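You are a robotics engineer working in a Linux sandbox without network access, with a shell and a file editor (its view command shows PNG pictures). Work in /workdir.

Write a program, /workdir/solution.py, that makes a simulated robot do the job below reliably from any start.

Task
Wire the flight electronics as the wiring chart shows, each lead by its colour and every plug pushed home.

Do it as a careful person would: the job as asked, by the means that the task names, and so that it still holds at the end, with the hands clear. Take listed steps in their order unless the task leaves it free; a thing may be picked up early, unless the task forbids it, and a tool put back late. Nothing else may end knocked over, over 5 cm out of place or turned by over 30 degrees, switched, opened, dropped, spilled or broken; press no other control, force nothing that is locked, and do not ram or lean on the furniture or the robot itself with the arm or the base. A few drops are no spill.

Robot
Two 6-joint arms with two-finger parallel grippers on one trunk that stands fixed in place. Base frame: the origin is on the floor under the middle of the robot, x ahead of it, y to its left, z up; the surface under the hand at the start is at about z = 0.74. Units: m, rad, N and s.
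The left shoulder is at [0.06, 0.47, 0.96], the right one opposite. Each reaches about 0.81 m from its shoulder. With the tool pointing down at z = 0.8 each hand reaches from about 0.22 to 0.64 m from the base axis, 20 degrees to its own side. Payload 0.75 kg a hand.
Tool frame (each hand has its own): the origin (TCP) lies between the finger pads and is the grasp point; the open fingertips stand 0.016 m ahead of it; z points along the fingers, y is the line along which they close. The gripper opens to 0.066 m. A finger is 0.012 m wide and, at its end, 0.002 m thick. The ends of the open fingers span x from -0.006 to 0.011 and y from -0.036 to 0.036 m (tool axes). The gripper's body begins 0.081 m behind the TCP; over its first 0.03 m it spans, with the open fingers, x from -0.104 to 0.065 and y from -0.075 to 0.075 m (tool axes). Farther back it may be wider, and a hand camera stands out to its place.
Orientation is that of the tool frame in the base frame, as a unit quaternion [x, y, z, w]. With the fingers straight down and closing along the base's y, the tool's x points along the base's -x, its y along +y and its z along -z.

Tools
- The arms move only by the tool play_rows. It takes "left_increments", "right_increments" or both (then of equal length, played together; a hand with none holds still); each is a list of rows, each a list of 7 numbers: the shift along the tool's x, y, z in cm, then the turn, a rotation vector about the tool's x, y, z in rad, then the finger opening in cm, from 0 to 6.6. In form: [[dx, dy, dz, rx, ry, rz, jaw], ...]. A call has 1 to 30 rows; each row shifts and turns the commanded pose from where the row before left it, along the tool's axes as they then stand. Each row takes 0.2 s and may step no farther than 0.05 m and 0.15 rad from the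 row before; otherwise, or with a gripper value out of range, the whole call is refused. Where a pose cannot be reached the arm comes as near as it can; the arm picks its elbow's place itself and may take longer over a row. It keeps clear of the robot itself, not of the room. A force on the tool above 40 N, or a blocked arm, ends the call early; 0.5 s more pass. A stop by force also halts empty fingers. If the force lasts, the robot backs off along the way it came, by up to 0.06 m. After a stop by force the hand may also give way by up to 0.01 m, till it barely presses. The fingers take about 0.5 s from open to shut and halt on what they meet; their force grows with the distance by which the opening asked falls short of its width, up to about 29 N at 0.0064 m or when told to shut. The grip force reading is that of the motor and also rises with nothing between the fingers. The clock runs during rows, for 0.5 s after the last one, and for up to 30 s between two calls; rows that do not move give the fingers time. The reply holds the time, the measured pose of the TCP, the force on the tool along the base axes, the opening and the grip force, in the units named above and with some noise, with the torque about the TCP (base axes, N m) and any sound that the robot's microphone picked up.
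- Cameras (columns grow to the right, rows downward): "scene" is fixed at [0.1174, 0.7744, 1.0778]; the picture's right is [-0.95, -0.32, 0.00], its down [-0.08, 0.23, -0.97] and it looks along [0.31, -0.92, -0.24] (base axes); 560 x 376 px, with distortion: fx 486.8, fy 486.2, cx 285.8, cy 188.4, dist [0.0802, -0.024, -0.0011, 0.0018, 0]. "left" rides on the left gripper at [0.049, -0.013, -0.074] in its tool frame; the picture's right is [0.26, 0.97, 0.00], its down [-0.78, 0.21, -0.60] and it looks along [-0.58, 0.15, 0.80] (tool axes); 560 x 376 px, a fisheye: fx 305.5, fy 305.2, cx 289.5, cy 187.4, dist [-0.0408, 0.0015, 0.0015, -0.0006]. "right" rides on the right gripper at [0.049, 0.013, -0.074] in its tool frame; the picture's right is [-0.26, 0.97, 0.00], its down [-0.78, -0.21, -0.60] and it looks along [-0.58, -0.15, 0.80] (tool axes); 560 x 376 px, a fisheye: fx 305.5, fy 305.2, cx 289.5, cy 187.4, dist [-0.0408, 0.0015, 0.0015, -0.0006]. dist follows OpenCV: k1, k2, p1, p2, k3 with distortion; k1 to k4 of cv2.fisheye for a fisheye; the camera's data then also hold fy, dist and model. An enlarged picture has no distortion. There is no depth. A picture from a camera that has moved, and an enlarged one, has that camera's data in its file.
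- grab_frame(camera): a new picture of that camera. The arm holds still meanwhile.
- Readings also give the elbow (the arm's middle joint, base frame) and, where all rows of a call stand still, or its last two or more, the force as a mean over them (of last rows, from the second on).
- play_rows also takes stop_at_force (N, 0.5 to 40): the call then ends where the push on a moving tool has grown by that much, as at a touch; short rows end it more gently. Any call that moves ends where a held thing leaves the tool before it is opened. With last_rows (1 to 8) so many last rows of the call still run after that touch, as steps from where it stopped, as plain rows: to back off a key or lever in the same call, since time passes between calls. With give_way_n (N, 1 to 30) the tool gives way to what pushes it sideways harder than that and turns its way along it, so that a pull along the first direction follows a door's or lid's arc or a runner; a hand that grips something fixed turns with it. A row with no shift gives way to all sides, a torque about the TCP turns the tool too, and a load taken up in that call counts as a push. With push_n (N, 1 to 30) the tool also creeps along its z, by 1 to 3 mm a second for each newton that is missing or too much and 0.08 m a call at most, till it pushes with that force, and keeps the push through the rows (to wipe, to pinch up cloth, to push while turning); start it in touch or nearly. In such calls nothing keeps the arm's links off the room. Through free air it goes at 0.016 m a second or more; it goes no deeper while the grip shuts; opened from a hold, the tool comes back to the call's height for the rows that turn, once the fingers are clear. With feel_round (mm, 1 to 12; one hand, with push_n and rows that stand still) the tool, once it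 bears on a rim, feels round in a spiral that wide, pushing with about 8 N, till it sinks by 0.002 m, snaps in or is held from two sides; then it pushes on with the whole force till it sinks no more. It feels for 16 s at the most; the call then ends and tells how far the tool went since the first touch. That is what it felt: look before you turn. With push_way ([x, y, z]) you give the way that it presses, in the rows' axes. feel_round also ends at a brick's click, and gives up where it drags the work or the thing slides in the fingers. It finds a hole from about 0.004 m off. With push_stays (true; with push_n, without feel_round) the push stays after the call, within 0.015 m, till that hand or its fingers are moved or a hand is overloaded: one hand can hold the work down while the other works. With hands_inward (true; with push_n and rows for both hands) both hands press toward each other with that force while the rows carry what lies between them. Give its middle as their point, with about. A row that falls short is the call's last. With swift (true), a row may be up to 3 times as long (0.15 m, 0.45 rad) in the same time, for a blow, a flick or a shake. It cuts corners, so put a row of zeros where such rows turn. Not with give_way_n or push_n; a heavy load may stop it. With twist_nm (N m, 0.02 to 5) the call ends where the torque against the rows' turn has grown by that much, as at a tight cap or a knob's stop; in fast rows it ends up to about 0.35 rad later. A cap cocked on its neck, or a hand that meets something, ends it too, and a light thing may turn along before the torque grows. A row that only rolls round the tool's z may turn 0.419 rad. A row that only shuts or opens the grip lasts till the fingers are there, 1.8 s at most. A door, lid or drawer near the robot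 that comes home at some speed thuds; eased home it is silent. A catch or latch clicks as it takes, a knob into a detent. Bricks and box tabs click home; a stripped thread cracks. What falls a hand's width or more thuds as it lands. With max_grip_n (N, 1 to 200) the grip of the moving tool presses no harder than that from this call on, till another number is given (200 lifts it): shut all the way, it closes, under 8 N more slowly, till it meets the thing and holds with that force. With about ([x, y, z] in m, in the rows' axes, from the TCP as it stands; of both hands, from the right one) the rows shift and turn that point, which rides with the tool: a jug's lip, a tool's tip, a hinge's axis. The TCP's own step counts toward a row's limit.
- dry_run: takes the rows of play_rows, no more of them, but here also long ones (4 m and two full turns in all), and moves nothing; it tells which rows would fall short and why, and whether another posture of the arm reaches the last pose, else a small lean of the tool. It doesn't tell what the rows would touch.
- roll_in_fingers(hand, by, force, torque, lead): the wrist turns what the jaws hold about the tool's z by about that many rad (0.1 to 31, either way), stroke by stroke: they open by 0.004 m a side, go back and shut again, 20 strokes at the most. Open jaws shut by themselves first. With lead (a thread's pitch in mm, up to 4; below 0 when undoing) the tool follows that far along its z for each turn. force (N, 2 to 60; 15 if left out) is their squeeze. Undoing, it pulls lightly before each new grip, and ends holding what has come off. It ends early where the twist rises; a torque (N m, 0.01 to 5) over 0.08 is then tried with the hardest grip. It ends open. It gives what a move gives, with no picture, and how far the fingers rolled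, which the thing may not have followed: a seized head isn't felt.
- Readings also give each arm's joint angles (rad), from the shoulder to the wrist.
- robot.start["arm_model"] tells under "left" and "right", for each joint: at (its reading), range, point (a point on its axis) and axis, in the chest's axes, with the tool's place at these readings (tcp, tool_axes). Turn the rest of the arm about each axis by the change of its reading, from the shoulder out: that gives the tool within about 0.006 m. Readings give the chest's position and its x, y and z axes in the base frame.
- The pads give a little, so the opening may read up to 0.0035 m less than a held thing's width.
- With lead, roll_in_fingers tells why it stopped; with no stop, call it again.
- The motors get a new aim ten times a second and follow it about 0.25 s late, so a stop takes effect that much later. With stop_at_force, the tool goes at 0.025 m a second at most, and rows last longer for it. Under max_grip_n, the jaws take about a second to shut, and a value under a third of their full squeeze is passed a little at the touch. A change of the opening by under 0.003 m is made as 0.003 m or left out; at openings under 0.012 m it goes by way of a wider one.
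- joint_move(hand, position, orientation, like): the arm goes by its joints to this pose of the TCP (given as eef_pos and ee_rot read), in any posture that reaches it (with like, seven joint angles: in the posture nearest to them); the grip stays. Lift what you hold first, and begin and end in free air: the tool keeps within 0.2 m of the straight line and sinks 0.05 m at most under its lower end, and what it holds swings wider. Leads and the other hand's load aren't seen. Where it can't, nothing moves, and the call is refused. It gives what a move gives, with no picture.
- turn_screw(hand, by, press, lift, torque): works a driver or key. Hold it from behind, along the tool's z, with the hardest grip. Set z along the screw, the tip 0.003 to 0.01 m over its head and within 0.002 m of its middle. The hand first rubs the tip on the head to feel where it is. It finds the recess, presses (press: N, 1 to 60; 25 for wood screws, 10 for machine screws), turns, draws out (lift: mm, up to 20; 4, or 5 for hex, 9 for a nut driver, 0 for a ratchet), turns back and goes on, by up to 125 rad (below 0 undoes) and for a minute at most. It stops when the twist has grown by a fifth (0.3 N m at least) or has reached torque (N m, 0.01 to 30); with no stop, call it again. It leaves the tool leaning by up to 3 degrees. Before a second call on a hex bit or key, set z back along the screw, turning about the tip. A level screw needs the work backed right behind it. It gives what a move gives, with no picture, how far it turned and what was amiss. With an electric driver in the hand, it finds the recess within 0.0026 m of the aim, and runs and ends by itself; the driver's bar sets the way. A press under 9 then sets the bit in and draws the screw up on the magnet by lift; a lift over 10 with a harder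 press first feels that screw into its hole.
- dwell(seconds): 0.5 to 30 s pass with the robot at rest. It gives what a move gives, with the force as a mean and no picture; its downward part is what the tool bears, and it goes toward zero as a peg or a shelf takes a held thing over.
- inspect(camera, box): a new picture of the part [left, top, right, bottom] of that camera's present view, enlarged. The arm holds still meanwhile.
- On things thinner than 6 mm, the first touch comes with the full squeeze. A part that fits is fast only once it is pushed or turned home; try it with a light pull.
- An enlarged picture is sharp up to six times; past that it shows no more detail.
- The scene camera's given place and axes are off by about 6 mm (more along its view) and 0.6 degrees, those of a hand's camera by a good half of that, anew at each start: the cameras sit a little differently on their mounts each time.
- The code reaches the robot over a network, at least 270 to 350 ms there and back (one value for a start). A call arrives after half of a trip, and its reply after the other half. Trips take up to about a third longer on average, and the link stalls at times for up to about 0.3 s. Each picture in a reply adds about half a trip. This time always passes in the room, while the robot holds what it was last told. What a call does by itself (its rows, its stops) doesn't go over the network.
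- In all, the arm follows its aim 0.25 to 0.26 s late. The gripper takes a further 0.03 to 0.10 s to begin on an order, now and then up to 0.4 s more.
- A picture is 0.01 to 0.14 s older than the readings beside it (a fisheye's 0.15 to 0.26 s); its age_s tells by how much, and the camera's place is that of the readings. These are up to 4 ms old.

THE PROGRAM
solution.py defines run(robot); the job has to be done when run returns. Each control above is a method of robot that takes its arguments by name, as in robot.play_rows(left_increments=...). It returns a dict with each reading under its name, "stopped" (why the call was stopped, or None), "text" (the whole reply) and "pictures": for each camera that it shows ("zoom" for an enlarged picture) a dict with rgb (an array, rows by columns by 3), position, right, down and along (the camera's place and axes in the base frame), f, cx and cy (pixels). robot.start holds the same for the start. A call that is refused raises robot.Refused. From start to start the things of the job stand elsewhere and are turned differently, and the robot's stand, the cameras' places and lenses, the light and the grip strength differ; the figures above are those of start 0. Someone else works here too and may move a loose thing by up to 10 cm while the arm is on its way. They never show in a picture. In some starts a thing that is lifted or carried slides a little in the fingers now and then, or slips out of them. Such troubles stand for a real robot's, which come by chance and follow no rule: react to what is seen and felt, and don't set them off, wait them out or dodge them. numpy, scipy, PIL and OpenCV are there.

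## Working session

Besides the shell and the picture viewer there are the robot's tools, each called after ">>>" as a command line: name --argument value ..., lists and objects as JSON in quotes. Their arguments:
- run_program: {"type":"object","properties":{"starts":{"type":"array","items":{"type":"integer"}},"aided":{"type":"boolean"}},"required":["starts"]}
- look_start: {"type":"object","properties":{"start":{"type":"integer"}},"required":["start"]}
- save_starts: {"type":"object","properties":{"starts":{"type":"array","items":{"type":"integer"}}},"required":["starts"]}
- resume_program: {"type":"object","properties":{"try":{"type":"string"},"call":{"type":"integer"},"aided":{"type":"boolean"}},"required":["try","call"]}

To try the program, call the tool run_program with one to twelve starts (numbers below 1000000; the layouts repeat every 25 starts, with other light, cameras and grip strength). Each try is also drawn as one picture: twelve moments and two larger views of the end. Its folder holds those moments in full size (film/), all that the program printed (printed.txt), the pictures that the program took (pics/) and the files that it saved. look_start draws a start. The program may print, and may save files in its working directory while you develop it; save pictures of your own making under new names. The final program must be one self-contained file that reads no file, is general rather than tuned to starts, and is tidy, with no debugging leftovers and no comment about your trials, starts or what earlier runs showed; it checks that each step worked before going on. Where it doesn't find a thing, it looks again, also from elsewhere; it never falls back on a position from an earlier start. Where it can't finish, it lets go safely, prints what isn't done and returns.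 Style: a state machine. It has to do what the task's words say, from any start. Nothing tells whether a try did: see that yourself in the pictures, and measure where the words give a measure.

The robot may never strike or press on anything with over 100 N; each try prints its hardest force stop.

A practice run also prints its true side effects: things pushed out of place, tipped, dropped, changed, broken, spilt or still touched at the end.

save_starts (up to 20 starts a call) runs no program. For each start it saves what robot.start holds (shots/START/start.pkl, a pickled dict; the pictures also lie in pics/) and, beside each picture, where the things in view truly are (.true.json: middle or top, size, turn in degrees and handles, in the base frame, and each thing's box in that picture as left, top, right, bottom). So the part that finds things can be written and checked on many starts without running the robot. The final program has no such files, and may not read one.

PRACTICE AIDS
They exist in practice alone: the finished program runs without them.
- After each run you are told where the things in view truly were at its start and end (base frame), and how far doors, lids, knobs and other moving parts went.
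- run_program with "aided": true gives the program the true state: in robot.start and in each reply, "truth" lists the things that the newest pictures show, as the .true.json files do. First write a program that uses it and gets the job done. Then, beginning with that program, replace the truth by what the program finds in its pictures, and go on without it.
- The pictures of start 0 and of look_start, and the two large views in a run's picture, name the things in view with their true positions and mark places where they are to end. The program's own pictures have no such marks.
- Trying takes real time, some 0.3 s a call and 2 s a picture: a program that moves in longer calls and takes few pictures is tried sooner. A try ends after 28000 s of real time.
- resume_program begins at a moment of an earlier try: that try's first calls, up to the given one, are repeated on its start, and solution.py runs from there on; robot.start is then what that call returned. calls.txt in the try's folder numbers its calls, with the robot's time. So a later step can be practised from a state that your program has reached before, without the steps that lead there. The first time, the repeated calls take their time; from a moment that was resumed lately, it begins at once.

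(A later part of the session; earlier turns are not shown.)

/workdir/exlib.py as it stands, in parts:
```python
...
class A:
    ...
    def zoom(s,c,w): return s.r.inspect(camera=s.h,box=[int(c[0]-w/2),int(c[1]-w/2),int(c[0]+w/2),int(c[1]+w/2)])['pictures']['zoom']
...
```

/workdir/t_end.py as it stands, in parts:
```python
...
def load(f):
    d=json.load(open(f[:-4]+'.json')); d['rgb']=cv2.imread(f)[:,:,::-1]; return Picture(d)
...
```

>>> run_program --starts '[223,224,225,226,227,228,229,230,231,232,233,234]'

```text
start 223: the program ran to its end; ended at 1213 s after 679 calls; force stops 1, the hardest at 40 N; side effects: none; picture: runs/051_start223/film.png
truly, at the start (base frame, m): green lead middle [0.342, 0.03, 0.742]; green plug middle [0.445, 0.103, 0.745], turned -67.0 degrees; green plug middle [0.466, 0.052, 0.745], turned -67.0 degrees; blue lead middle [0.341, 0.263, 0.742]; blue plug middle [0.456, 0.217, 0.745], turned -124.0 degrees; blue plug middle [0.424, 0.171, 0.745], turned -124.0 degrees; red lead middle [0.347, -0.24, 0.743]; red plug middle [0.46, -0.178, 0.746], turned -70.0 degrees; red plug middle [0.465, -0.235, 0.746], turned -76.0 degrees; yellow lead middle [0.357, -0.083, 0.742]; yellow plug middle [0.481, -0.067, 0.746], turned -95.0 degrees; yellow plug middle [0.476, -0.123, 0.746], turned -96.0 degrees; orange lead middle [0.293, -0.351, 0.742]; orange plug middle [0.411, -0.31, 0.746], turned -87.0 degrees; orange plug middle [0.415, -0.366, 0.746], turned -84.0 degrees; white lead middle [0.369, -0.295, 0.744]
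truly, at the end (base frame, m): green lead middle [0.433, 0.119, 0.757]; green plug middle [0.548, 0.22, 0.772], turned -90.0 degrees; green plug middle [0.548, 0.048, 0.772], turned -90.0 degrees; blue lead middle [0.43, 0.085, 0.755]; blue plug middle [0.546, 0.13, 0.772], turned -90.0 degrees; blue plug middle [0.545, 0.007, 0.772], turned -91.0 degrees; red lead middle [0.428, -0.104, 0.754]; red plug middle [0.546, -0.036, 0.772], turned -90.0 degrees; yellow lead middle [0.439, -0.196, 0.758]; yellow plug middle [0.547, -0.078, 0.772], turned -90.0 degrees; yellow plug middle [0.547, -0.315, 0.772], turned -90.0 degrees; orange lead middle [0.427, -0.224, 0.755]; white lead middle [0.427, -0.407, 0.755]; white plug middle [0.545, -0.358, 0.772], turned -90.0 degrees; white plug middle [0.545, -0.445, 0.772], turned -90.0 degrees; steel probe middle [0.608, 0.574, 0.786], turned -90.0 degrees

start 224: the program ran to its end; ended at 915 s after 558 calls; force stops 0; side effects: none; picture: runs/051_start224/film.png
truly, at the start (base frame, m): green lead middle [0.35, 0.056, 0.742]; green plug middle [0.458, 0.121, 0.745], turned -72.0 degrees; green plug middle [0.475, 0.067, 0.745], turned -72.0 degrees; blue lead middle [0.349, 0.253, 0.742]; blue plug middle [0.469, 0.223, 0.745], turned -117.0 degrees; blue plug middle [0.443, 0.173, 0.745], turned -117.0 degrees; red lead middle [0.294, -0.195, 0.742]; red plug middle [0.404, -0.139, 0.746], turned -76.0 degrees; red plug middle [0.418, -0.193, 0.746], turned -76.0 degrees; yellow lead middle [0.378, -0.063, 0.742]; yellow plug middle [0.503, -0.045, 0.746], turned -95.0 degrees; yellow plug middle [0.498, -0.101, 0.746], turned -95.0 degrees; orange lead middle [0.36, -0.47, 0.742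]; orange plug middle [0.464, -0.402, 0.746], turned -70.0 degrees; orange plug middle [0.483, -0.454, 0.746], turned -70.0 degrees; white lead middle [0.366, -0.272, 0.742]
truly, at the end (base frame, m): green lead middle [0.431, 0.132, 0.757]; green plug middle [0.548, 0.22, 0.772], turned -91.0 degrees; green plug middle [0.548, 0.048, 0.772], turned -90.0 degrees; blue lead middle [0.43, 0.083, 0.755]; blue plug middle [0.546, 0.13, 0.772], turned -90.0 degrees; blue plug middle [0.545, 0.006, 0.772], turned -91.0 degrees; red lead middle [0.428, -0.102, 0.755]; red plug middle [0.546, -0.036, 0.772], turned -89.0 degrees; red plug middle [0.545, -0.153, 0.773], turned -90.0 degrees; yellow lead middle [0.439, -0.196, 0.759]; yellow plug middle [0.547, -0.079, 0.772], turned -90.0 degrees; yellow plug middle [0.547, -0.315, 0.773], turned -90.0 degrees; orange lead middle [0.427, -0.227, 0.755]; orange plug middle [0.545, -0.197, 0.773], turned -89.0 degrees; orange plug middle [0.545, -0.272, 0.773], turned -90.0 degrees; white lead middle [0.427, -0.41, 0.756]

start 225: the program ran to its end; ended at 901 s after 557 calls; force stops 0; side effects: none; picture: runs/051_start225/film.png
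truly, at the start (base frame, m): green lead middle [0.327, 0.09, 0.742]; green plug middle [0.448, 0.123, 0.745], turned -87.0 degrees; green plug middle [0.451, 0.067, 0.745], turned -87.0 degrees; blue lead middle [0.343, 0.218, 0.742]; blue plug middle [0.452, 0.275, 0.745], turned -75.0 degrees; blue plug middle [0.466, 0.221, 0.745], turned -75.0 degrees; red lead middle [0.303, -0.199, 0.742]; red plug middle [0.419, -0.157, 0.746], turned -83.0 degrees; red plug middle [0.426, -0.213, 0.746], turned -83.0 degrees; yellow lead middle [0.306, -0.08, 0.742]; yellow plug middle [0.414, -0.016, 0.746], turned -72.0 degrees; yellow plug middle [0.431, -0.069, 0.746], turned -72.0 degrees; orange lead middle [0.288, -0.428, 0.742]; orange plug middle [0.401, -0.378, 0.746], turned -79.0 degrees; orange plug middle [0.412, -0.432, 0.746], turned -79.0 degrees; white lead middle [0.325, -0.344, 0.742]
truly, at the end (base frame, m): green lead middle [0.382, 0.129, 0.755]; green plug middle [0.498, 0.22, 0.772], turned -90.0 degrees; blue lead middle [0.378, 0.069, 0.755]; blue plug middle [0.496, 0.13, 0.772], turned -90.0 degrees; blue plug middle [0.495, 0.006, 0.772], turned -90.0 degrees; red lead middle [0.378, -0.101, 0.756]; red plug middle [0.495, -0.036, 0.773], turned -90.0 degrees; red plug middle [0.495, -0.153, 0.773], turned -90.0 degrees; yellow lead middle [0.389, -0.196, 0.759]; yellow plug middle [0.497, -0.078, 0.772], turned -90.0 degrees; orange lead middle [0.377, -0.225, 0.755]; orange plug middle [0.495, -0.197, 0.773], turned -90.0 degrees; white lead middle [0.377, -0.409, 0.757]; white plug middle [0.495, -0.445, 0.773], turned -90.0 degrees; metal pry tool middle [0.498, 0.61, 0.781], turned -90.0 degrees

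start 226: the program ran to its end; ended at 1080 s after 627 calls; force stops 0; side effects: none; picture: runs/051_start226/film.png
truly, at the start (base frame, m): green lead middle [0.329, 0.026, 0.743]; green plug middle [0.454, 0.081, 0.745], turned -76.0 degrees; green plug middle [0.441, 0.023, 0.746], turned -69.0 degrees; blue lead middle [0.386, 0.228, 0.742]; blue plug middle [0.509, 0.244, 0.745], turned -96.0 degrees; blue plug middle [0.503, 0.188, 0.745], turned -96.0 degrees; red lead middle [0.381, -0.145, 0.743]; red plug middle [0.503, -0.153, 0.746], turned -108.0 degrees; red plug middle [0.486, -0.206, 0.746], turned -108.0 degrees; yellow lead middle [0.392, -0.042, 0.743]; yellow plug middle [0.512, -0.013, 0.746], turned -86.0 degrees; yellow plug middle [0.517, -0.067, 0.746], turned -91.0 degrees; orange lead middle [0.346, -0.382, 0.742]; orange plug middle [0.467, -0.36, 0.746], turned -93.0 degrees; orange plug middle [0.465, -0.416, 0.746], turned -93.0 degrees; white lead middle [0.283, -0.205, 0.742]
truly, at the end (base frame, m): green lead middle [0.431, 0.13, 0.756]; green plug middle [0.548, 0.22, 0.772], turned -90.0 degrees; green plug middle [0.548, 0.048, 0.772], turned -90.0 degrees; blue lead middle [0.429, 0.081, 0.755]; blue plug middle [0.545, 0.13, 0.772], turned -90.0 degrees; blue plug middle [0.545, 0.006, 0.772], turned -90.0 degrees; red lead middle [0.431, -0.112, 0.755]; red plug middle [0.545, -0.036, 0.773], turned -89.0 degrees; red plug middle [0.546, -0.153, 0.773], turned -90.0 degrees; yellow lead middle [0.439, -0.194, 0.759]; yellow plug middle [0.547, -0.078, 0.773], turned -90.0 degrees; yellow plug middle [0.547, -0.315, 0.772], turned -90.0 degrees; orange lead middle [0.427, -0.226, 0.755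]; orange plug middle [0.545, -0.197, 0.773], turned -89.0 degrees; orange plug middle [0.545, -0.272, 0.772], turned -89.0 degrees; white lead middle [0.427, -0.411, 0.756]

start 227: the program ran to its end; ended at 986 s after 574 calls; force stops 0; side effects: none; picture: runs/051_start227/film.png
truly, at the start (base frame, m): green lead middle [0.362, 0.06, 0.742]; green plug middle [0.482, 0.097, 0.745], turned -86.0 degrees; green plug middle [0.486, 0.041, 0.745], turned -86.0 degrees; blue lead middle [0.393, 0.25, 0.742]; blue plug middle [0.517, 0.252, 0.745], turned -102.0 degrees; blue plug middle [0.505, 0.197, 0.745], turned -102.0 degrees; red lead middle [0.362, -0.121, 0.743]; red plug middle [0.48, -0.153, 0.746], turned -113.0 degrees; red plug middle [0.457, -0.202, 0.746], turned -115.0 degrees; yellow lead middle [0.342, -0.091, 0.743]; yellow plug middle [0.464, -0.057, 0.746], turned -87.0 degrees; yellow plug middle [0.465, -0.11, 0.747], turned -89.0 degrees; orange lead middle [0.296, -0.37, 0.742]; orange plug middle [0.419, -0.38, 0.746], turned -108.0 degrees; orange plug middle [0.402, -0.433, 0.746], turned -108.0 degrees; white lead middle [0.31, -0.293, 0.742]
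truly, at the end (base frame, m): green lead middle [0.433, 0.119, 0.757]; green plug middle [0.548, 0.22, 0.772], turned -90.0 degrees; green plug middle [0.548, 0.048, 0.772], turned -90.0 degrees; blue lead middle [0.43, 0.087, 0.756]; blue plug middle [0.545, 0.13, 0.772], turned -91.0 degrees; blue plug middle [0.545, 0.007, 0.772], turned -92.0 degrees; red lead middle [0.434, -0.119, 0.755]; red plug middle [0.546, -0.036, 0.772], turned -90.0 degrees; yellow lead middle [0.442, -0.184, 0.756]; yellow plug middle [0.547, -0.078, 0.772], turned -90.0 degrees; yellow plug middle [0.547, -0.315, 0.772], turned -90.0 degrees; orange lead middle [0.427, -0.228, 0.757]; white lead middle [0.427, -0.41, 0.757]; white plug middle [0.545, -0.358, 0.773], turned -90.0 degrees; white plug middle [0.545, -0.445, 0.772], turned -90.0 degrees; steel probe middle [0.608, 0.573, 0.786], turned -90.0 degrees

start 228: the program ran to its end; ended at 828 s after 475 calls; force stops 0; side effects: none; picture: runs/051_start228/film.png
truly, at the start (base frame, m): green lead middle [0.352, 0.119, 0.743]; green plug middle [0.478, 0.116, 0.746], turned -101.0 degrees; green plug middle [0.465, 0.061, 0.745], turned -105.0 degrees; blue lead middle [0.399, 0.149, 0.742]; blue plug middle [0.49, 0.232, 0.745], turned -62.0 degrees; blue plug middle [0.518, 0.184, 0.745], turned -61.0 degrees; red lead middle [0.311, -0.122, 0.742]; red plug middle [0.434, -0.129, 0.746], turned -106.0 degrees; red plug middle [0.419, -0.182, 0.746], turned -106.0 degrees; yellow lead middle [0.358, -0.019, 0.742]; yellow plug middle [0.48, 0.008, 0.746], turned -90.0 degrees; yellow plug middle [0.48, -0.048, 0.746], turned -91.0 degrees; orange lead middle [0.363, -0.467, 0.742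]; orange plug middle [0.451, -0.38, 0.746], turned -58.0 degrees; orange plug middle [0.481, -0.428, 0.746], turned -58.0 degrees; white lead middle [0.339, -0.235, 0.742]
truly, at the end (base frame, m): green lead middle [0.431, 0.133, 0.757]; green plug middle [0.548, 0.22, 0.772], turned -90.0 degrees; green plug middle [0.548, 0.048, 0.772], turned -90.0 degrees; blue lead middle [0.429, 0.083, 0.755]; blue plug middle [0.545, 0.13, 0.772], turned -90.0 degrees; blue plug middle [0.545, 0.006, 0.772], turned -90.0 degrees; red lead middle [0.429, -0.105, 0.754]; red plug middle [0.546, -0.036, 0.772], turned -90.0 degrees; red plug middle [0.546, -0.153, 0.772], turned -89.0 degrees; yellow lead middle [0.439, -0.195, 0.758]; yellow plug middle [0.547, -0.078, 0.772], turned -90.0 degrees; yellow plug middle [0.547, -0.315, 0.772], turned -90.0 degrees; orange lead middle [0.427, -0.227, 0.755]; orange plug middle [0.545, -0.197, 0.773], turned -89.0 degrees; orange plug middle [0.545, -0.272, 0.773], turned -89.0 degrees; white lead middle [0.427, -0.409, 0.757]

start 229: the program ran to its end; ended at 851 s after 487 calls; force stops 0; side effects: none; picture: runs/051_start229/film.png
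truly, at the start (base frame, m): green lead middle [0.342, 0.098, 0.742]; green plug middle [0.467, 0.105, 0.745], turned -99.0 degrees; green plug middle [0.458, 0.05, 0.745], turned -99.0 degrees; blue lead middle [0.357, 0.235, 0.742]; blue plug middle [0.48, 0.234, 0.745], turned -104.0 degrees; blue plug middle [0.467, 0.18, 0.745], turned -104.0 degrees; red lead middle [0.349, -0.158, 0.742]; red plug middle [0.471, -0.174, 0.746], turned -110.0 degrees; red plug middle [0.452, -0.226, 0.746], turned -110.0 degrees; yellow lead middle [0.373, -0.057, 0.742]; yellow plug middle [0.485, 0.0, 0.746], turned -76.0 degrees; yellow plug middle [0.499, -0.054, 0.746], turned -76.0 degrees; orange lead middle [0.349, -0.443, 0.742]; orange plug middle [0.472, -0.435, 0.746], turned -99.0 degrees; orange plug middle [0.463, -0.49, 0.746], turned -99.0 degrees; white lead middle [0.37, -0.322, 0.742]
truly, at the end (base frame, m): green lead middle [0.433, 0.119, 0.757]; green plug middle [0.548, 0.22, 0.772], turned -90.0 degrees; green plug middle [0.548, 0.048, 0.772], turned -90.0 degrees; blue lead middle [0.431, 0.086, 0.756]; blue plug middle [0.545, 0.13, 0.772], turned -91.0 degrees; blue plug middle [0.545, 0.006, 0.772], turned -90.0 degrees; red lead middle [0.429, -0.105, 0.756]; red plug middle [0.546, -0.036, 0.772], turned -90.0 degrees; red plug middle [0.545, -0.153, 0.773], turned -90.0 degrees; yellow lead middle [0.439, -0.195, 0.758]; yellow plug middle [0.547, -0.078, 0.772], turned -90.0 degrees; yellow plug middle [0.547, -0.315, 0.773], turned -90.0 degrees; orange lead middle [0.427, -0.226, 0.755]; orange plug middle [0.545, -0.272, 0.773], turned -89.0 degrees; white lead middle [0.427, -0.393, 0.756]; white plug middle [0.545, -0.445, 0.773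], turned -90.0 degrees

start 230: the program ran to its end; ended at 808 s after 500 calls; force stops 0; side effects: none; picture: runs/051_start230/film.png
truly, at the start (base frame, m): green lead middle [0.269, 0.072, 0.742]; green plug middle [0.395, 0.07, 0.745], turned -104.0 degrees; green plug middle [0.381, 0.015, 0.745], turned -104.0 degrees; blue lead middle [0.289, 0.179, 0.742]; blue plug middle [0.404, 0.224, 0.745], turned -82.0 degrees; blue plug middle [0.412, 0.169, 0.745], turned -82.0 degrees; red lead middle [0.275, -0.168, 0.742]; red plug middle [0.397, -0.147, 0.746], turned -93.0 degrees; red plug middle [0.394, -0.203, 0.746], turned -93.0 degrees; yellow lead middle [0.337, -0.107, 0.742]; yellow plug middle [0.445, -0.071, 0.746], turned -68.0 degrees; yellow plug middle [0.466, -0.123, 0.746], turned -68.0 degrees; orange lead middle [0.342, -0.454, 0.742]; orange plug middle [0.446, -0.387, 0.746], turned -70.0 degrees; orange plug middle [0.465, -0.44, 0.746], turned -70.0 degrees; white lead middle [0.299, -0.335, 0.742]
truly, at the end (base frame, m): green lead middle [0.383, 0.12, 0.756]; green plug middle [0.498, 0.22, 0.772], turned -90.0 degrees; green plug middle [0.498, 0.048, 0.772], turned -90.0 degrees; blue lead middle [0.381, 0.087, 0.755]; blue plug middle [0.495, 0.13, 0.772], turned -90.0 degrees; blue plug middle [0.495, 0.006, 0.772], turned -90.0 degrees; red lead middle [0.378, -0.098, 0.754]; red plug middle [0.496, -0.036, 0.772], turned -90.0 degrees; red plug middle [0.495, -0.153, 0.772], turned -90.0 degrees; yellow lead middle [0.391, -0.186, 0.759]; yellow plug middle [0.497, -0.078, 0.772], turned -90.0 degrees; yellow plug middle [0.497, -0.315, 0.772], turned -90.0 degrees; orange lead middle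 [0.377, -0.225, 0.755]; orange plug middle [0.495, -0.197, 0.773], turned -90.0 degrees; orange plug middle [0.495, -0.272, 0.773], turned -90.0 degrees; white lead middle [0.377, -0.41, 0.756]

start 231: the program ran to its end; ended at 830 s after 491 calls; force stops 0; side effects: none; picture: runs/051_start231/film.png
truly, at the start (base frame, m): green lead middle [0.34, 0.042, 0.742]; green plug middle [0.442, 0.114, 0.745], turned -64.0 degrees; green plug middle [0.464, 0.065, 0.745], turned -75.0 degrees; blue lead middle [0.4, 0.261, 0.742]; blue plug middle [0.524, 0.262, 0.745], turned -103.0 degrees; blue plug middle [0.511, 0.207, 0.745], turned -103.0 degrees; red lead middle [0.329, -0.152, 0.742]; red plug middle [0.452, -0.17, 0.746], turned -112.0 degrees; red plug middle [0.431, -0.222, 0.746], turned -112.0 degrees; yellow lead middle [0.358, -0.048, 0.742]; yellow plug middle [0.476, -0.007, 0.746], turned -82.0 degrees; yellow plug middle [0.482, -0.061, 0.746], turned -91.0 degrees; orange lead middle [0.276, -0.471, 0.742]; orange plug middle [0.363, -0.383, 0.746], turned -57.0 degrees; orange plug middle [0.393, -0.43, 0.746], turned -58.0 degrees; white lead middle [0.357, -0.359, 0.742]
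truly, at the end (base frame, m): green lead middle [0.433, 0.119, 0.757]; green plug middle [0.548, 0.22, 0.772], turned -90.0 degrees; green plug middle [0.548, 0.048, 0.772], turned -90.0 degrees; blue lead middle [0.431, 0.086, 0.756]; blue plug middle [0.546, 0.13, 0.772], turned -90.0 degrees; blue plug middle [0.545, 0.006, 0.772], turned -91.0 degrees; red lead middle [0.428, -0.102, 0.756]; red plug middle [0.545, -0.036, 0.772], turned -90.0 degrees; red plug middle [0.545, -0.153, 0.773], turned -90.0 degrees; yellow lead middle [0.439, -0.196, 0.759]; yellow plug middle [0.547, -0.078, 0.772], turned -90.0 degrees; yellow plug middle [0.547, -0.315, 0.773], turned -90.0 degrees; orange lead middle [0.427, -0.224, 0.755]; orange plug middle [0.545, -0.197, 0.773], turned -90.0 degrees; orange plug middle [0.545, -0.272, 0.773], turned -90.0 degrees; white lead middle [0.427, -0.41, 0.756]

start 232: the program ran to its end; ended at 1064 s after 618 calls; force stops 1, the hardest at 40 N; side effects: none; picture: runs/051_start232/film.png
truly, at the start (base frame, m): green lead middle [0.354, 0.087, 0.742]; green plug middle [0.477, 0.114, 0.745], turned -90.0 degrees; green plug middle [0.477, 0.058, 0.745], turned -90.0 degrees; blue lead middle [0.351, 0.255, 0.742]; blue plug middle [0.471, 0.226, 0.745], turned -117.0 degrees; blue plug middle [0.445, 0.176, 0.745], turned -117.0 degrees; red lead middle [0.304, -0.188, 0.744]; red plug middle [0.413, -0.127, 0.746], turned -73.0 degrees; red plug middle [0.427, -0.185, 0.746], turned -75.0 degrees; yellow lead middle [0.392, -0.109, 0.742]; yellow plug middle [0.514, -0.082, 0.746], turned -91.0 degrees; yellow plug middle [0.514, -0.138, 0.746], turned -90.0 degrees; orange lead middle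 [0.328, -0.459, 0.742]; orange plug middle [0.405, -0.362, 0.746], turned -51.0 degrees; orange plug middle [0.439, -0.406, 0.746], turned -51.0 degrees; white lead middle [0.272, -0.206, 0.744]
truly, at the end (base frame, m): green lead middle [0.431, 0.132, 0.757]; green plug middle [0.548, 0.22, 0.772], turned -90.0 degrees; green plug middle [0.548, 0.048, 0.772], turned -90.0 degrees; blue lead middle [0.43, 0.083, 0.756]; blue plug middle [0.545, 0.13, 0.773], turned -90.0 degrees; blue plug middle [0.545, 0.006, 0.772], turned -90.0 degrees; red lead middle [0.428, -0.104, 0.755]; red plug middle [0.546, -0.036, 0.772], turned -89.0 degrees; red plug middle [0.545, -0.153, 0.773], turned -90.0 degrees; yellow lead middle [0.439, -0.196, 0.758]; yellow plug middle [0.547, -0.078, 0.772], turned -90.0 degrees; yellow plug middle [0.547, -0.315, 0.773], turned -90.0 degrees; orange lead middle [0.427, -0.225, 0.755]; orange plug middle [0.545, -0.197, 0.773], turned -90.0 degrees; orange plug middle [0.545, -0.272, 0.773], turned -90.0 degrees; white lead middle [0.427, -0.41, 0.756]

start 233: the program ran to its end; ended at 1165 s after 635 calls; force stops 1, the hardest at 40 N; side effects: none; picture: runs/051_start233/film.png
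truly, at the start (base frame, m): green lead middle [0.386, 0.091, 0.742]; green plug middle [0.507, 0.124, 0.745], turned -88.0 degrees; green plug middle [0.509, 0.068, 0.745], turned -88.0 degrees; blue lead middle [0.345, 0.177, 0.742]; blue plug middle [0.463, 0.213, 0.745], turned -86.0 degrees; blue plug middle [0.467, 0.157, 0.745], turned -86.0 degrees; red lead middle [0.36, -0.166, 0.743]; red plug middle [0.481, -0.165, 0.746], turned -99.0 degrees; red plug middle [0.473, -0.219, 0.746], turned -104.0 degrees; yellow lead middle [0.366, -0.076, 0.743]; yellow plug middle [0.47, -0.006, 0.746], turned -69.0 degrees; yellow plug middle [0.489, -0.058, 0.746], turned -72.0 degrees; orange lead middle [0.388, -0.377, 0.743]; orange plug middle [0.506, -0.36, 0.746], turned -93.0 degrees; orange plug middle [0.51, -0.417, 0.746], turned -97.0 degrees; white lead middle [0.368, -0.303, 0.743]
truly, at the end (base frame, m): green lead middle [0.431, 0.132, 0.756]; green plug middle [0.548, 0.22, 0.772], turned -91.0 degrees; green plug middle [0.548, 0.048, 0.772], turned -90.0 degrees; blue lead middle [0.429, 0.084, 0.755]; blue plug middle [0.545, 0.13, 0.772], turned -90.0 degrees; blue plug middle [0.545, 0.006, 0.772], turned -90.0 degrees; red lead middle [0.432, -0.112, 0.755]; red plug middle [0.546, -0.036, 0.772], turned -90.0 degrees; red plug middle [0.545, -0.153, 0.773], turned -89.0 degrees; yellow lead middle [0.443, -0.181, 0.757]; yellow plug middle [0.547, -0.078, 0.772], turned -90.0 degrees; yellow plug middle [0.547, -0.315, 0.772], turned -91.0 degrees; orange lead middle [0.427, -0.226, 0.757]; orange plug middle [0.546, -0.197, 0.773], turned -90.0 degrees; orange plug middle [0.546, -0.272, 0.773], turned -89.0 degrees; white lead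 middle [0.427, -0.393, 0.756]

start 234: the program ran to its end; ended at 861 s after 539 calls; force stops 0; side effects: none; picture: runs/051_start234/film.png
truly, at the start (base frame, m): green lead middle [0.367, 0.124, 0.742]; green plug middle [0.492, 0.113, 0.745], turned -105.0 degrees; green plug middle [0.475, 0.06, 0.745], turned -108.0 degrees; blue lead middle [0.322, 0.179, 0.744]; blue plug middle [0.428, 0.242, 0.745], turned -71.0 degrees; blue plug middle [0.445, 0.188, 0.745], turned -74.0 degrees; red lead middle [0.31, -0.116, 0.742]; red plug middle [0.43, -0.145, 0.746], turned -116.0 degrees; red plug middle [0.405, -0.195, 0.746], turned -116.0 degrees; yellow lead middle [0.317, -0.019, 0.742]; yellow plug middle [0.442, -0.002, 0.746], turned -95.0 degrees; yellow plug middle [0.437, -0.058, 0.746], turned -95.0 degrees; orange lead middle [0.338, -0.453, 0.742]; orange plug middle [0.44, -0.383, 0.746], turned -69.0 degrees; orange plug middle [0.46, -0.435, 0.746], turned -69.0 degrees; white lead middle [0.389, -0.342, 0.742]
truly, at the end (base frame, m): green lead middle [0.433, 0.119, 0.756]; green plug middle [0.548, 0.22, 0.772], turned -90.0 degrees; green plug middle [0.548, 0.048, 0.772], turned -90.0 degrees; blue lead middle [0.431, 0.085, 0.756]; blue plug middle [0.545, 0.13, 0.772], turned -90.0 degrees; blue plug middle [0.545, 0.006, 0.772], turned -90.0 degrees; red lead middle [0.428, -0.102, 0.756]; red plug middle [0.545, -0.036, 0.773], turned -90.0 degrees; red plug middle [0.546, -0.153, 0.772], turned -89.0 degrees; yellow lead middle [0.439, -0.196, 0.758]; yellow plug middle [0.547, -0.078, 0.772], turned -90.0 degrees; yellow plug middle [0.547, -0.315, 0.773], turned -90.0 degrees; orange lead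 middle [0.427, -0.226, 0.755]; orange plug middle [0.545, -0.272, 0.773], turned -90.0 degrees; white lead middle [0.427, -0.409, 0.757]; white plug middle [0.545, -0.358, 0.773], turned -90.0 degrees
```

```bash
cd /workdir && wc -c runs/051_start*/printed.txt | tail -13 && cat > sheet.py <<'E'
import sys,glob,cv2,os,numpy as np
run=sys.argv[1]; ds=sorted(glob.glob('runs/%s_start*'%run)); W=160
for k in range(0,len(ds),6):
    rows=[]
    for d in ds[k:k+6]:
        fs=sorted(glob.glob(d+'/pics/*zoom.png'),key=lambda f:int(os.path.basename(f).split('_')[0]))
        P=[(f,__import__('json').load(open(f[:-4]+'.json'))) for f in fs[-22:]]
        ys=np.array([0.22,0.13,0.048,0.006,-0.036,-0.078,-0.153,-0.197,-0.272,-0.315,-0.358,-0.445])-0.05*(int(d.split('start')[1])%25 in (15,19))
        x=0.545-0.05*(int(d.split('start')[1])%25 in (0,5,10))
        best={}
        for f,j in P:
            pts=np.c_[np.full(12,x),ys,np.full(12,0.775)]-j['position']
            u=pts@j['right']/(pts@j['along'])*j['f']+j['cx']
            best[int(np.argmin(abs(u-280)))]=f
        t=[cv2.resize(cv2.imread(best[i])[::-1,::-1],(W,W),interpolation=cv2.INTER_AREA) if i in best else np.zeros((W,W,3),np.uint8) for i in range(12)]
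        r=np.hstack(t); cv2.putText(r,d[-3:],(2,W-6),0,0.6,(0,255,255),2); rows.append(r)
    cv2.imwrite('tmp/sheet%d.png'%(k//6),np.vstack(rows))
E
python3 sheet.py 051
```

```text
0 runs/051_start223/printed.txt
0 runs/051_start224/printed.txt
0 runs/051_start225/printed.txt
0 runs/051_start226/printed.txt
0 runs/051_start227/printed.txt
0 runs/051_start228/printed.txt
0 runs/051_start229/printed.txt
0 runs/051_start230/printed.txt
0 runs/051_start231/printed.txt
0 runs/051_start232/printed.txt
0 runs/051_start233/printed.txt
0 runs/051_start234/printed.txt
0 total
```

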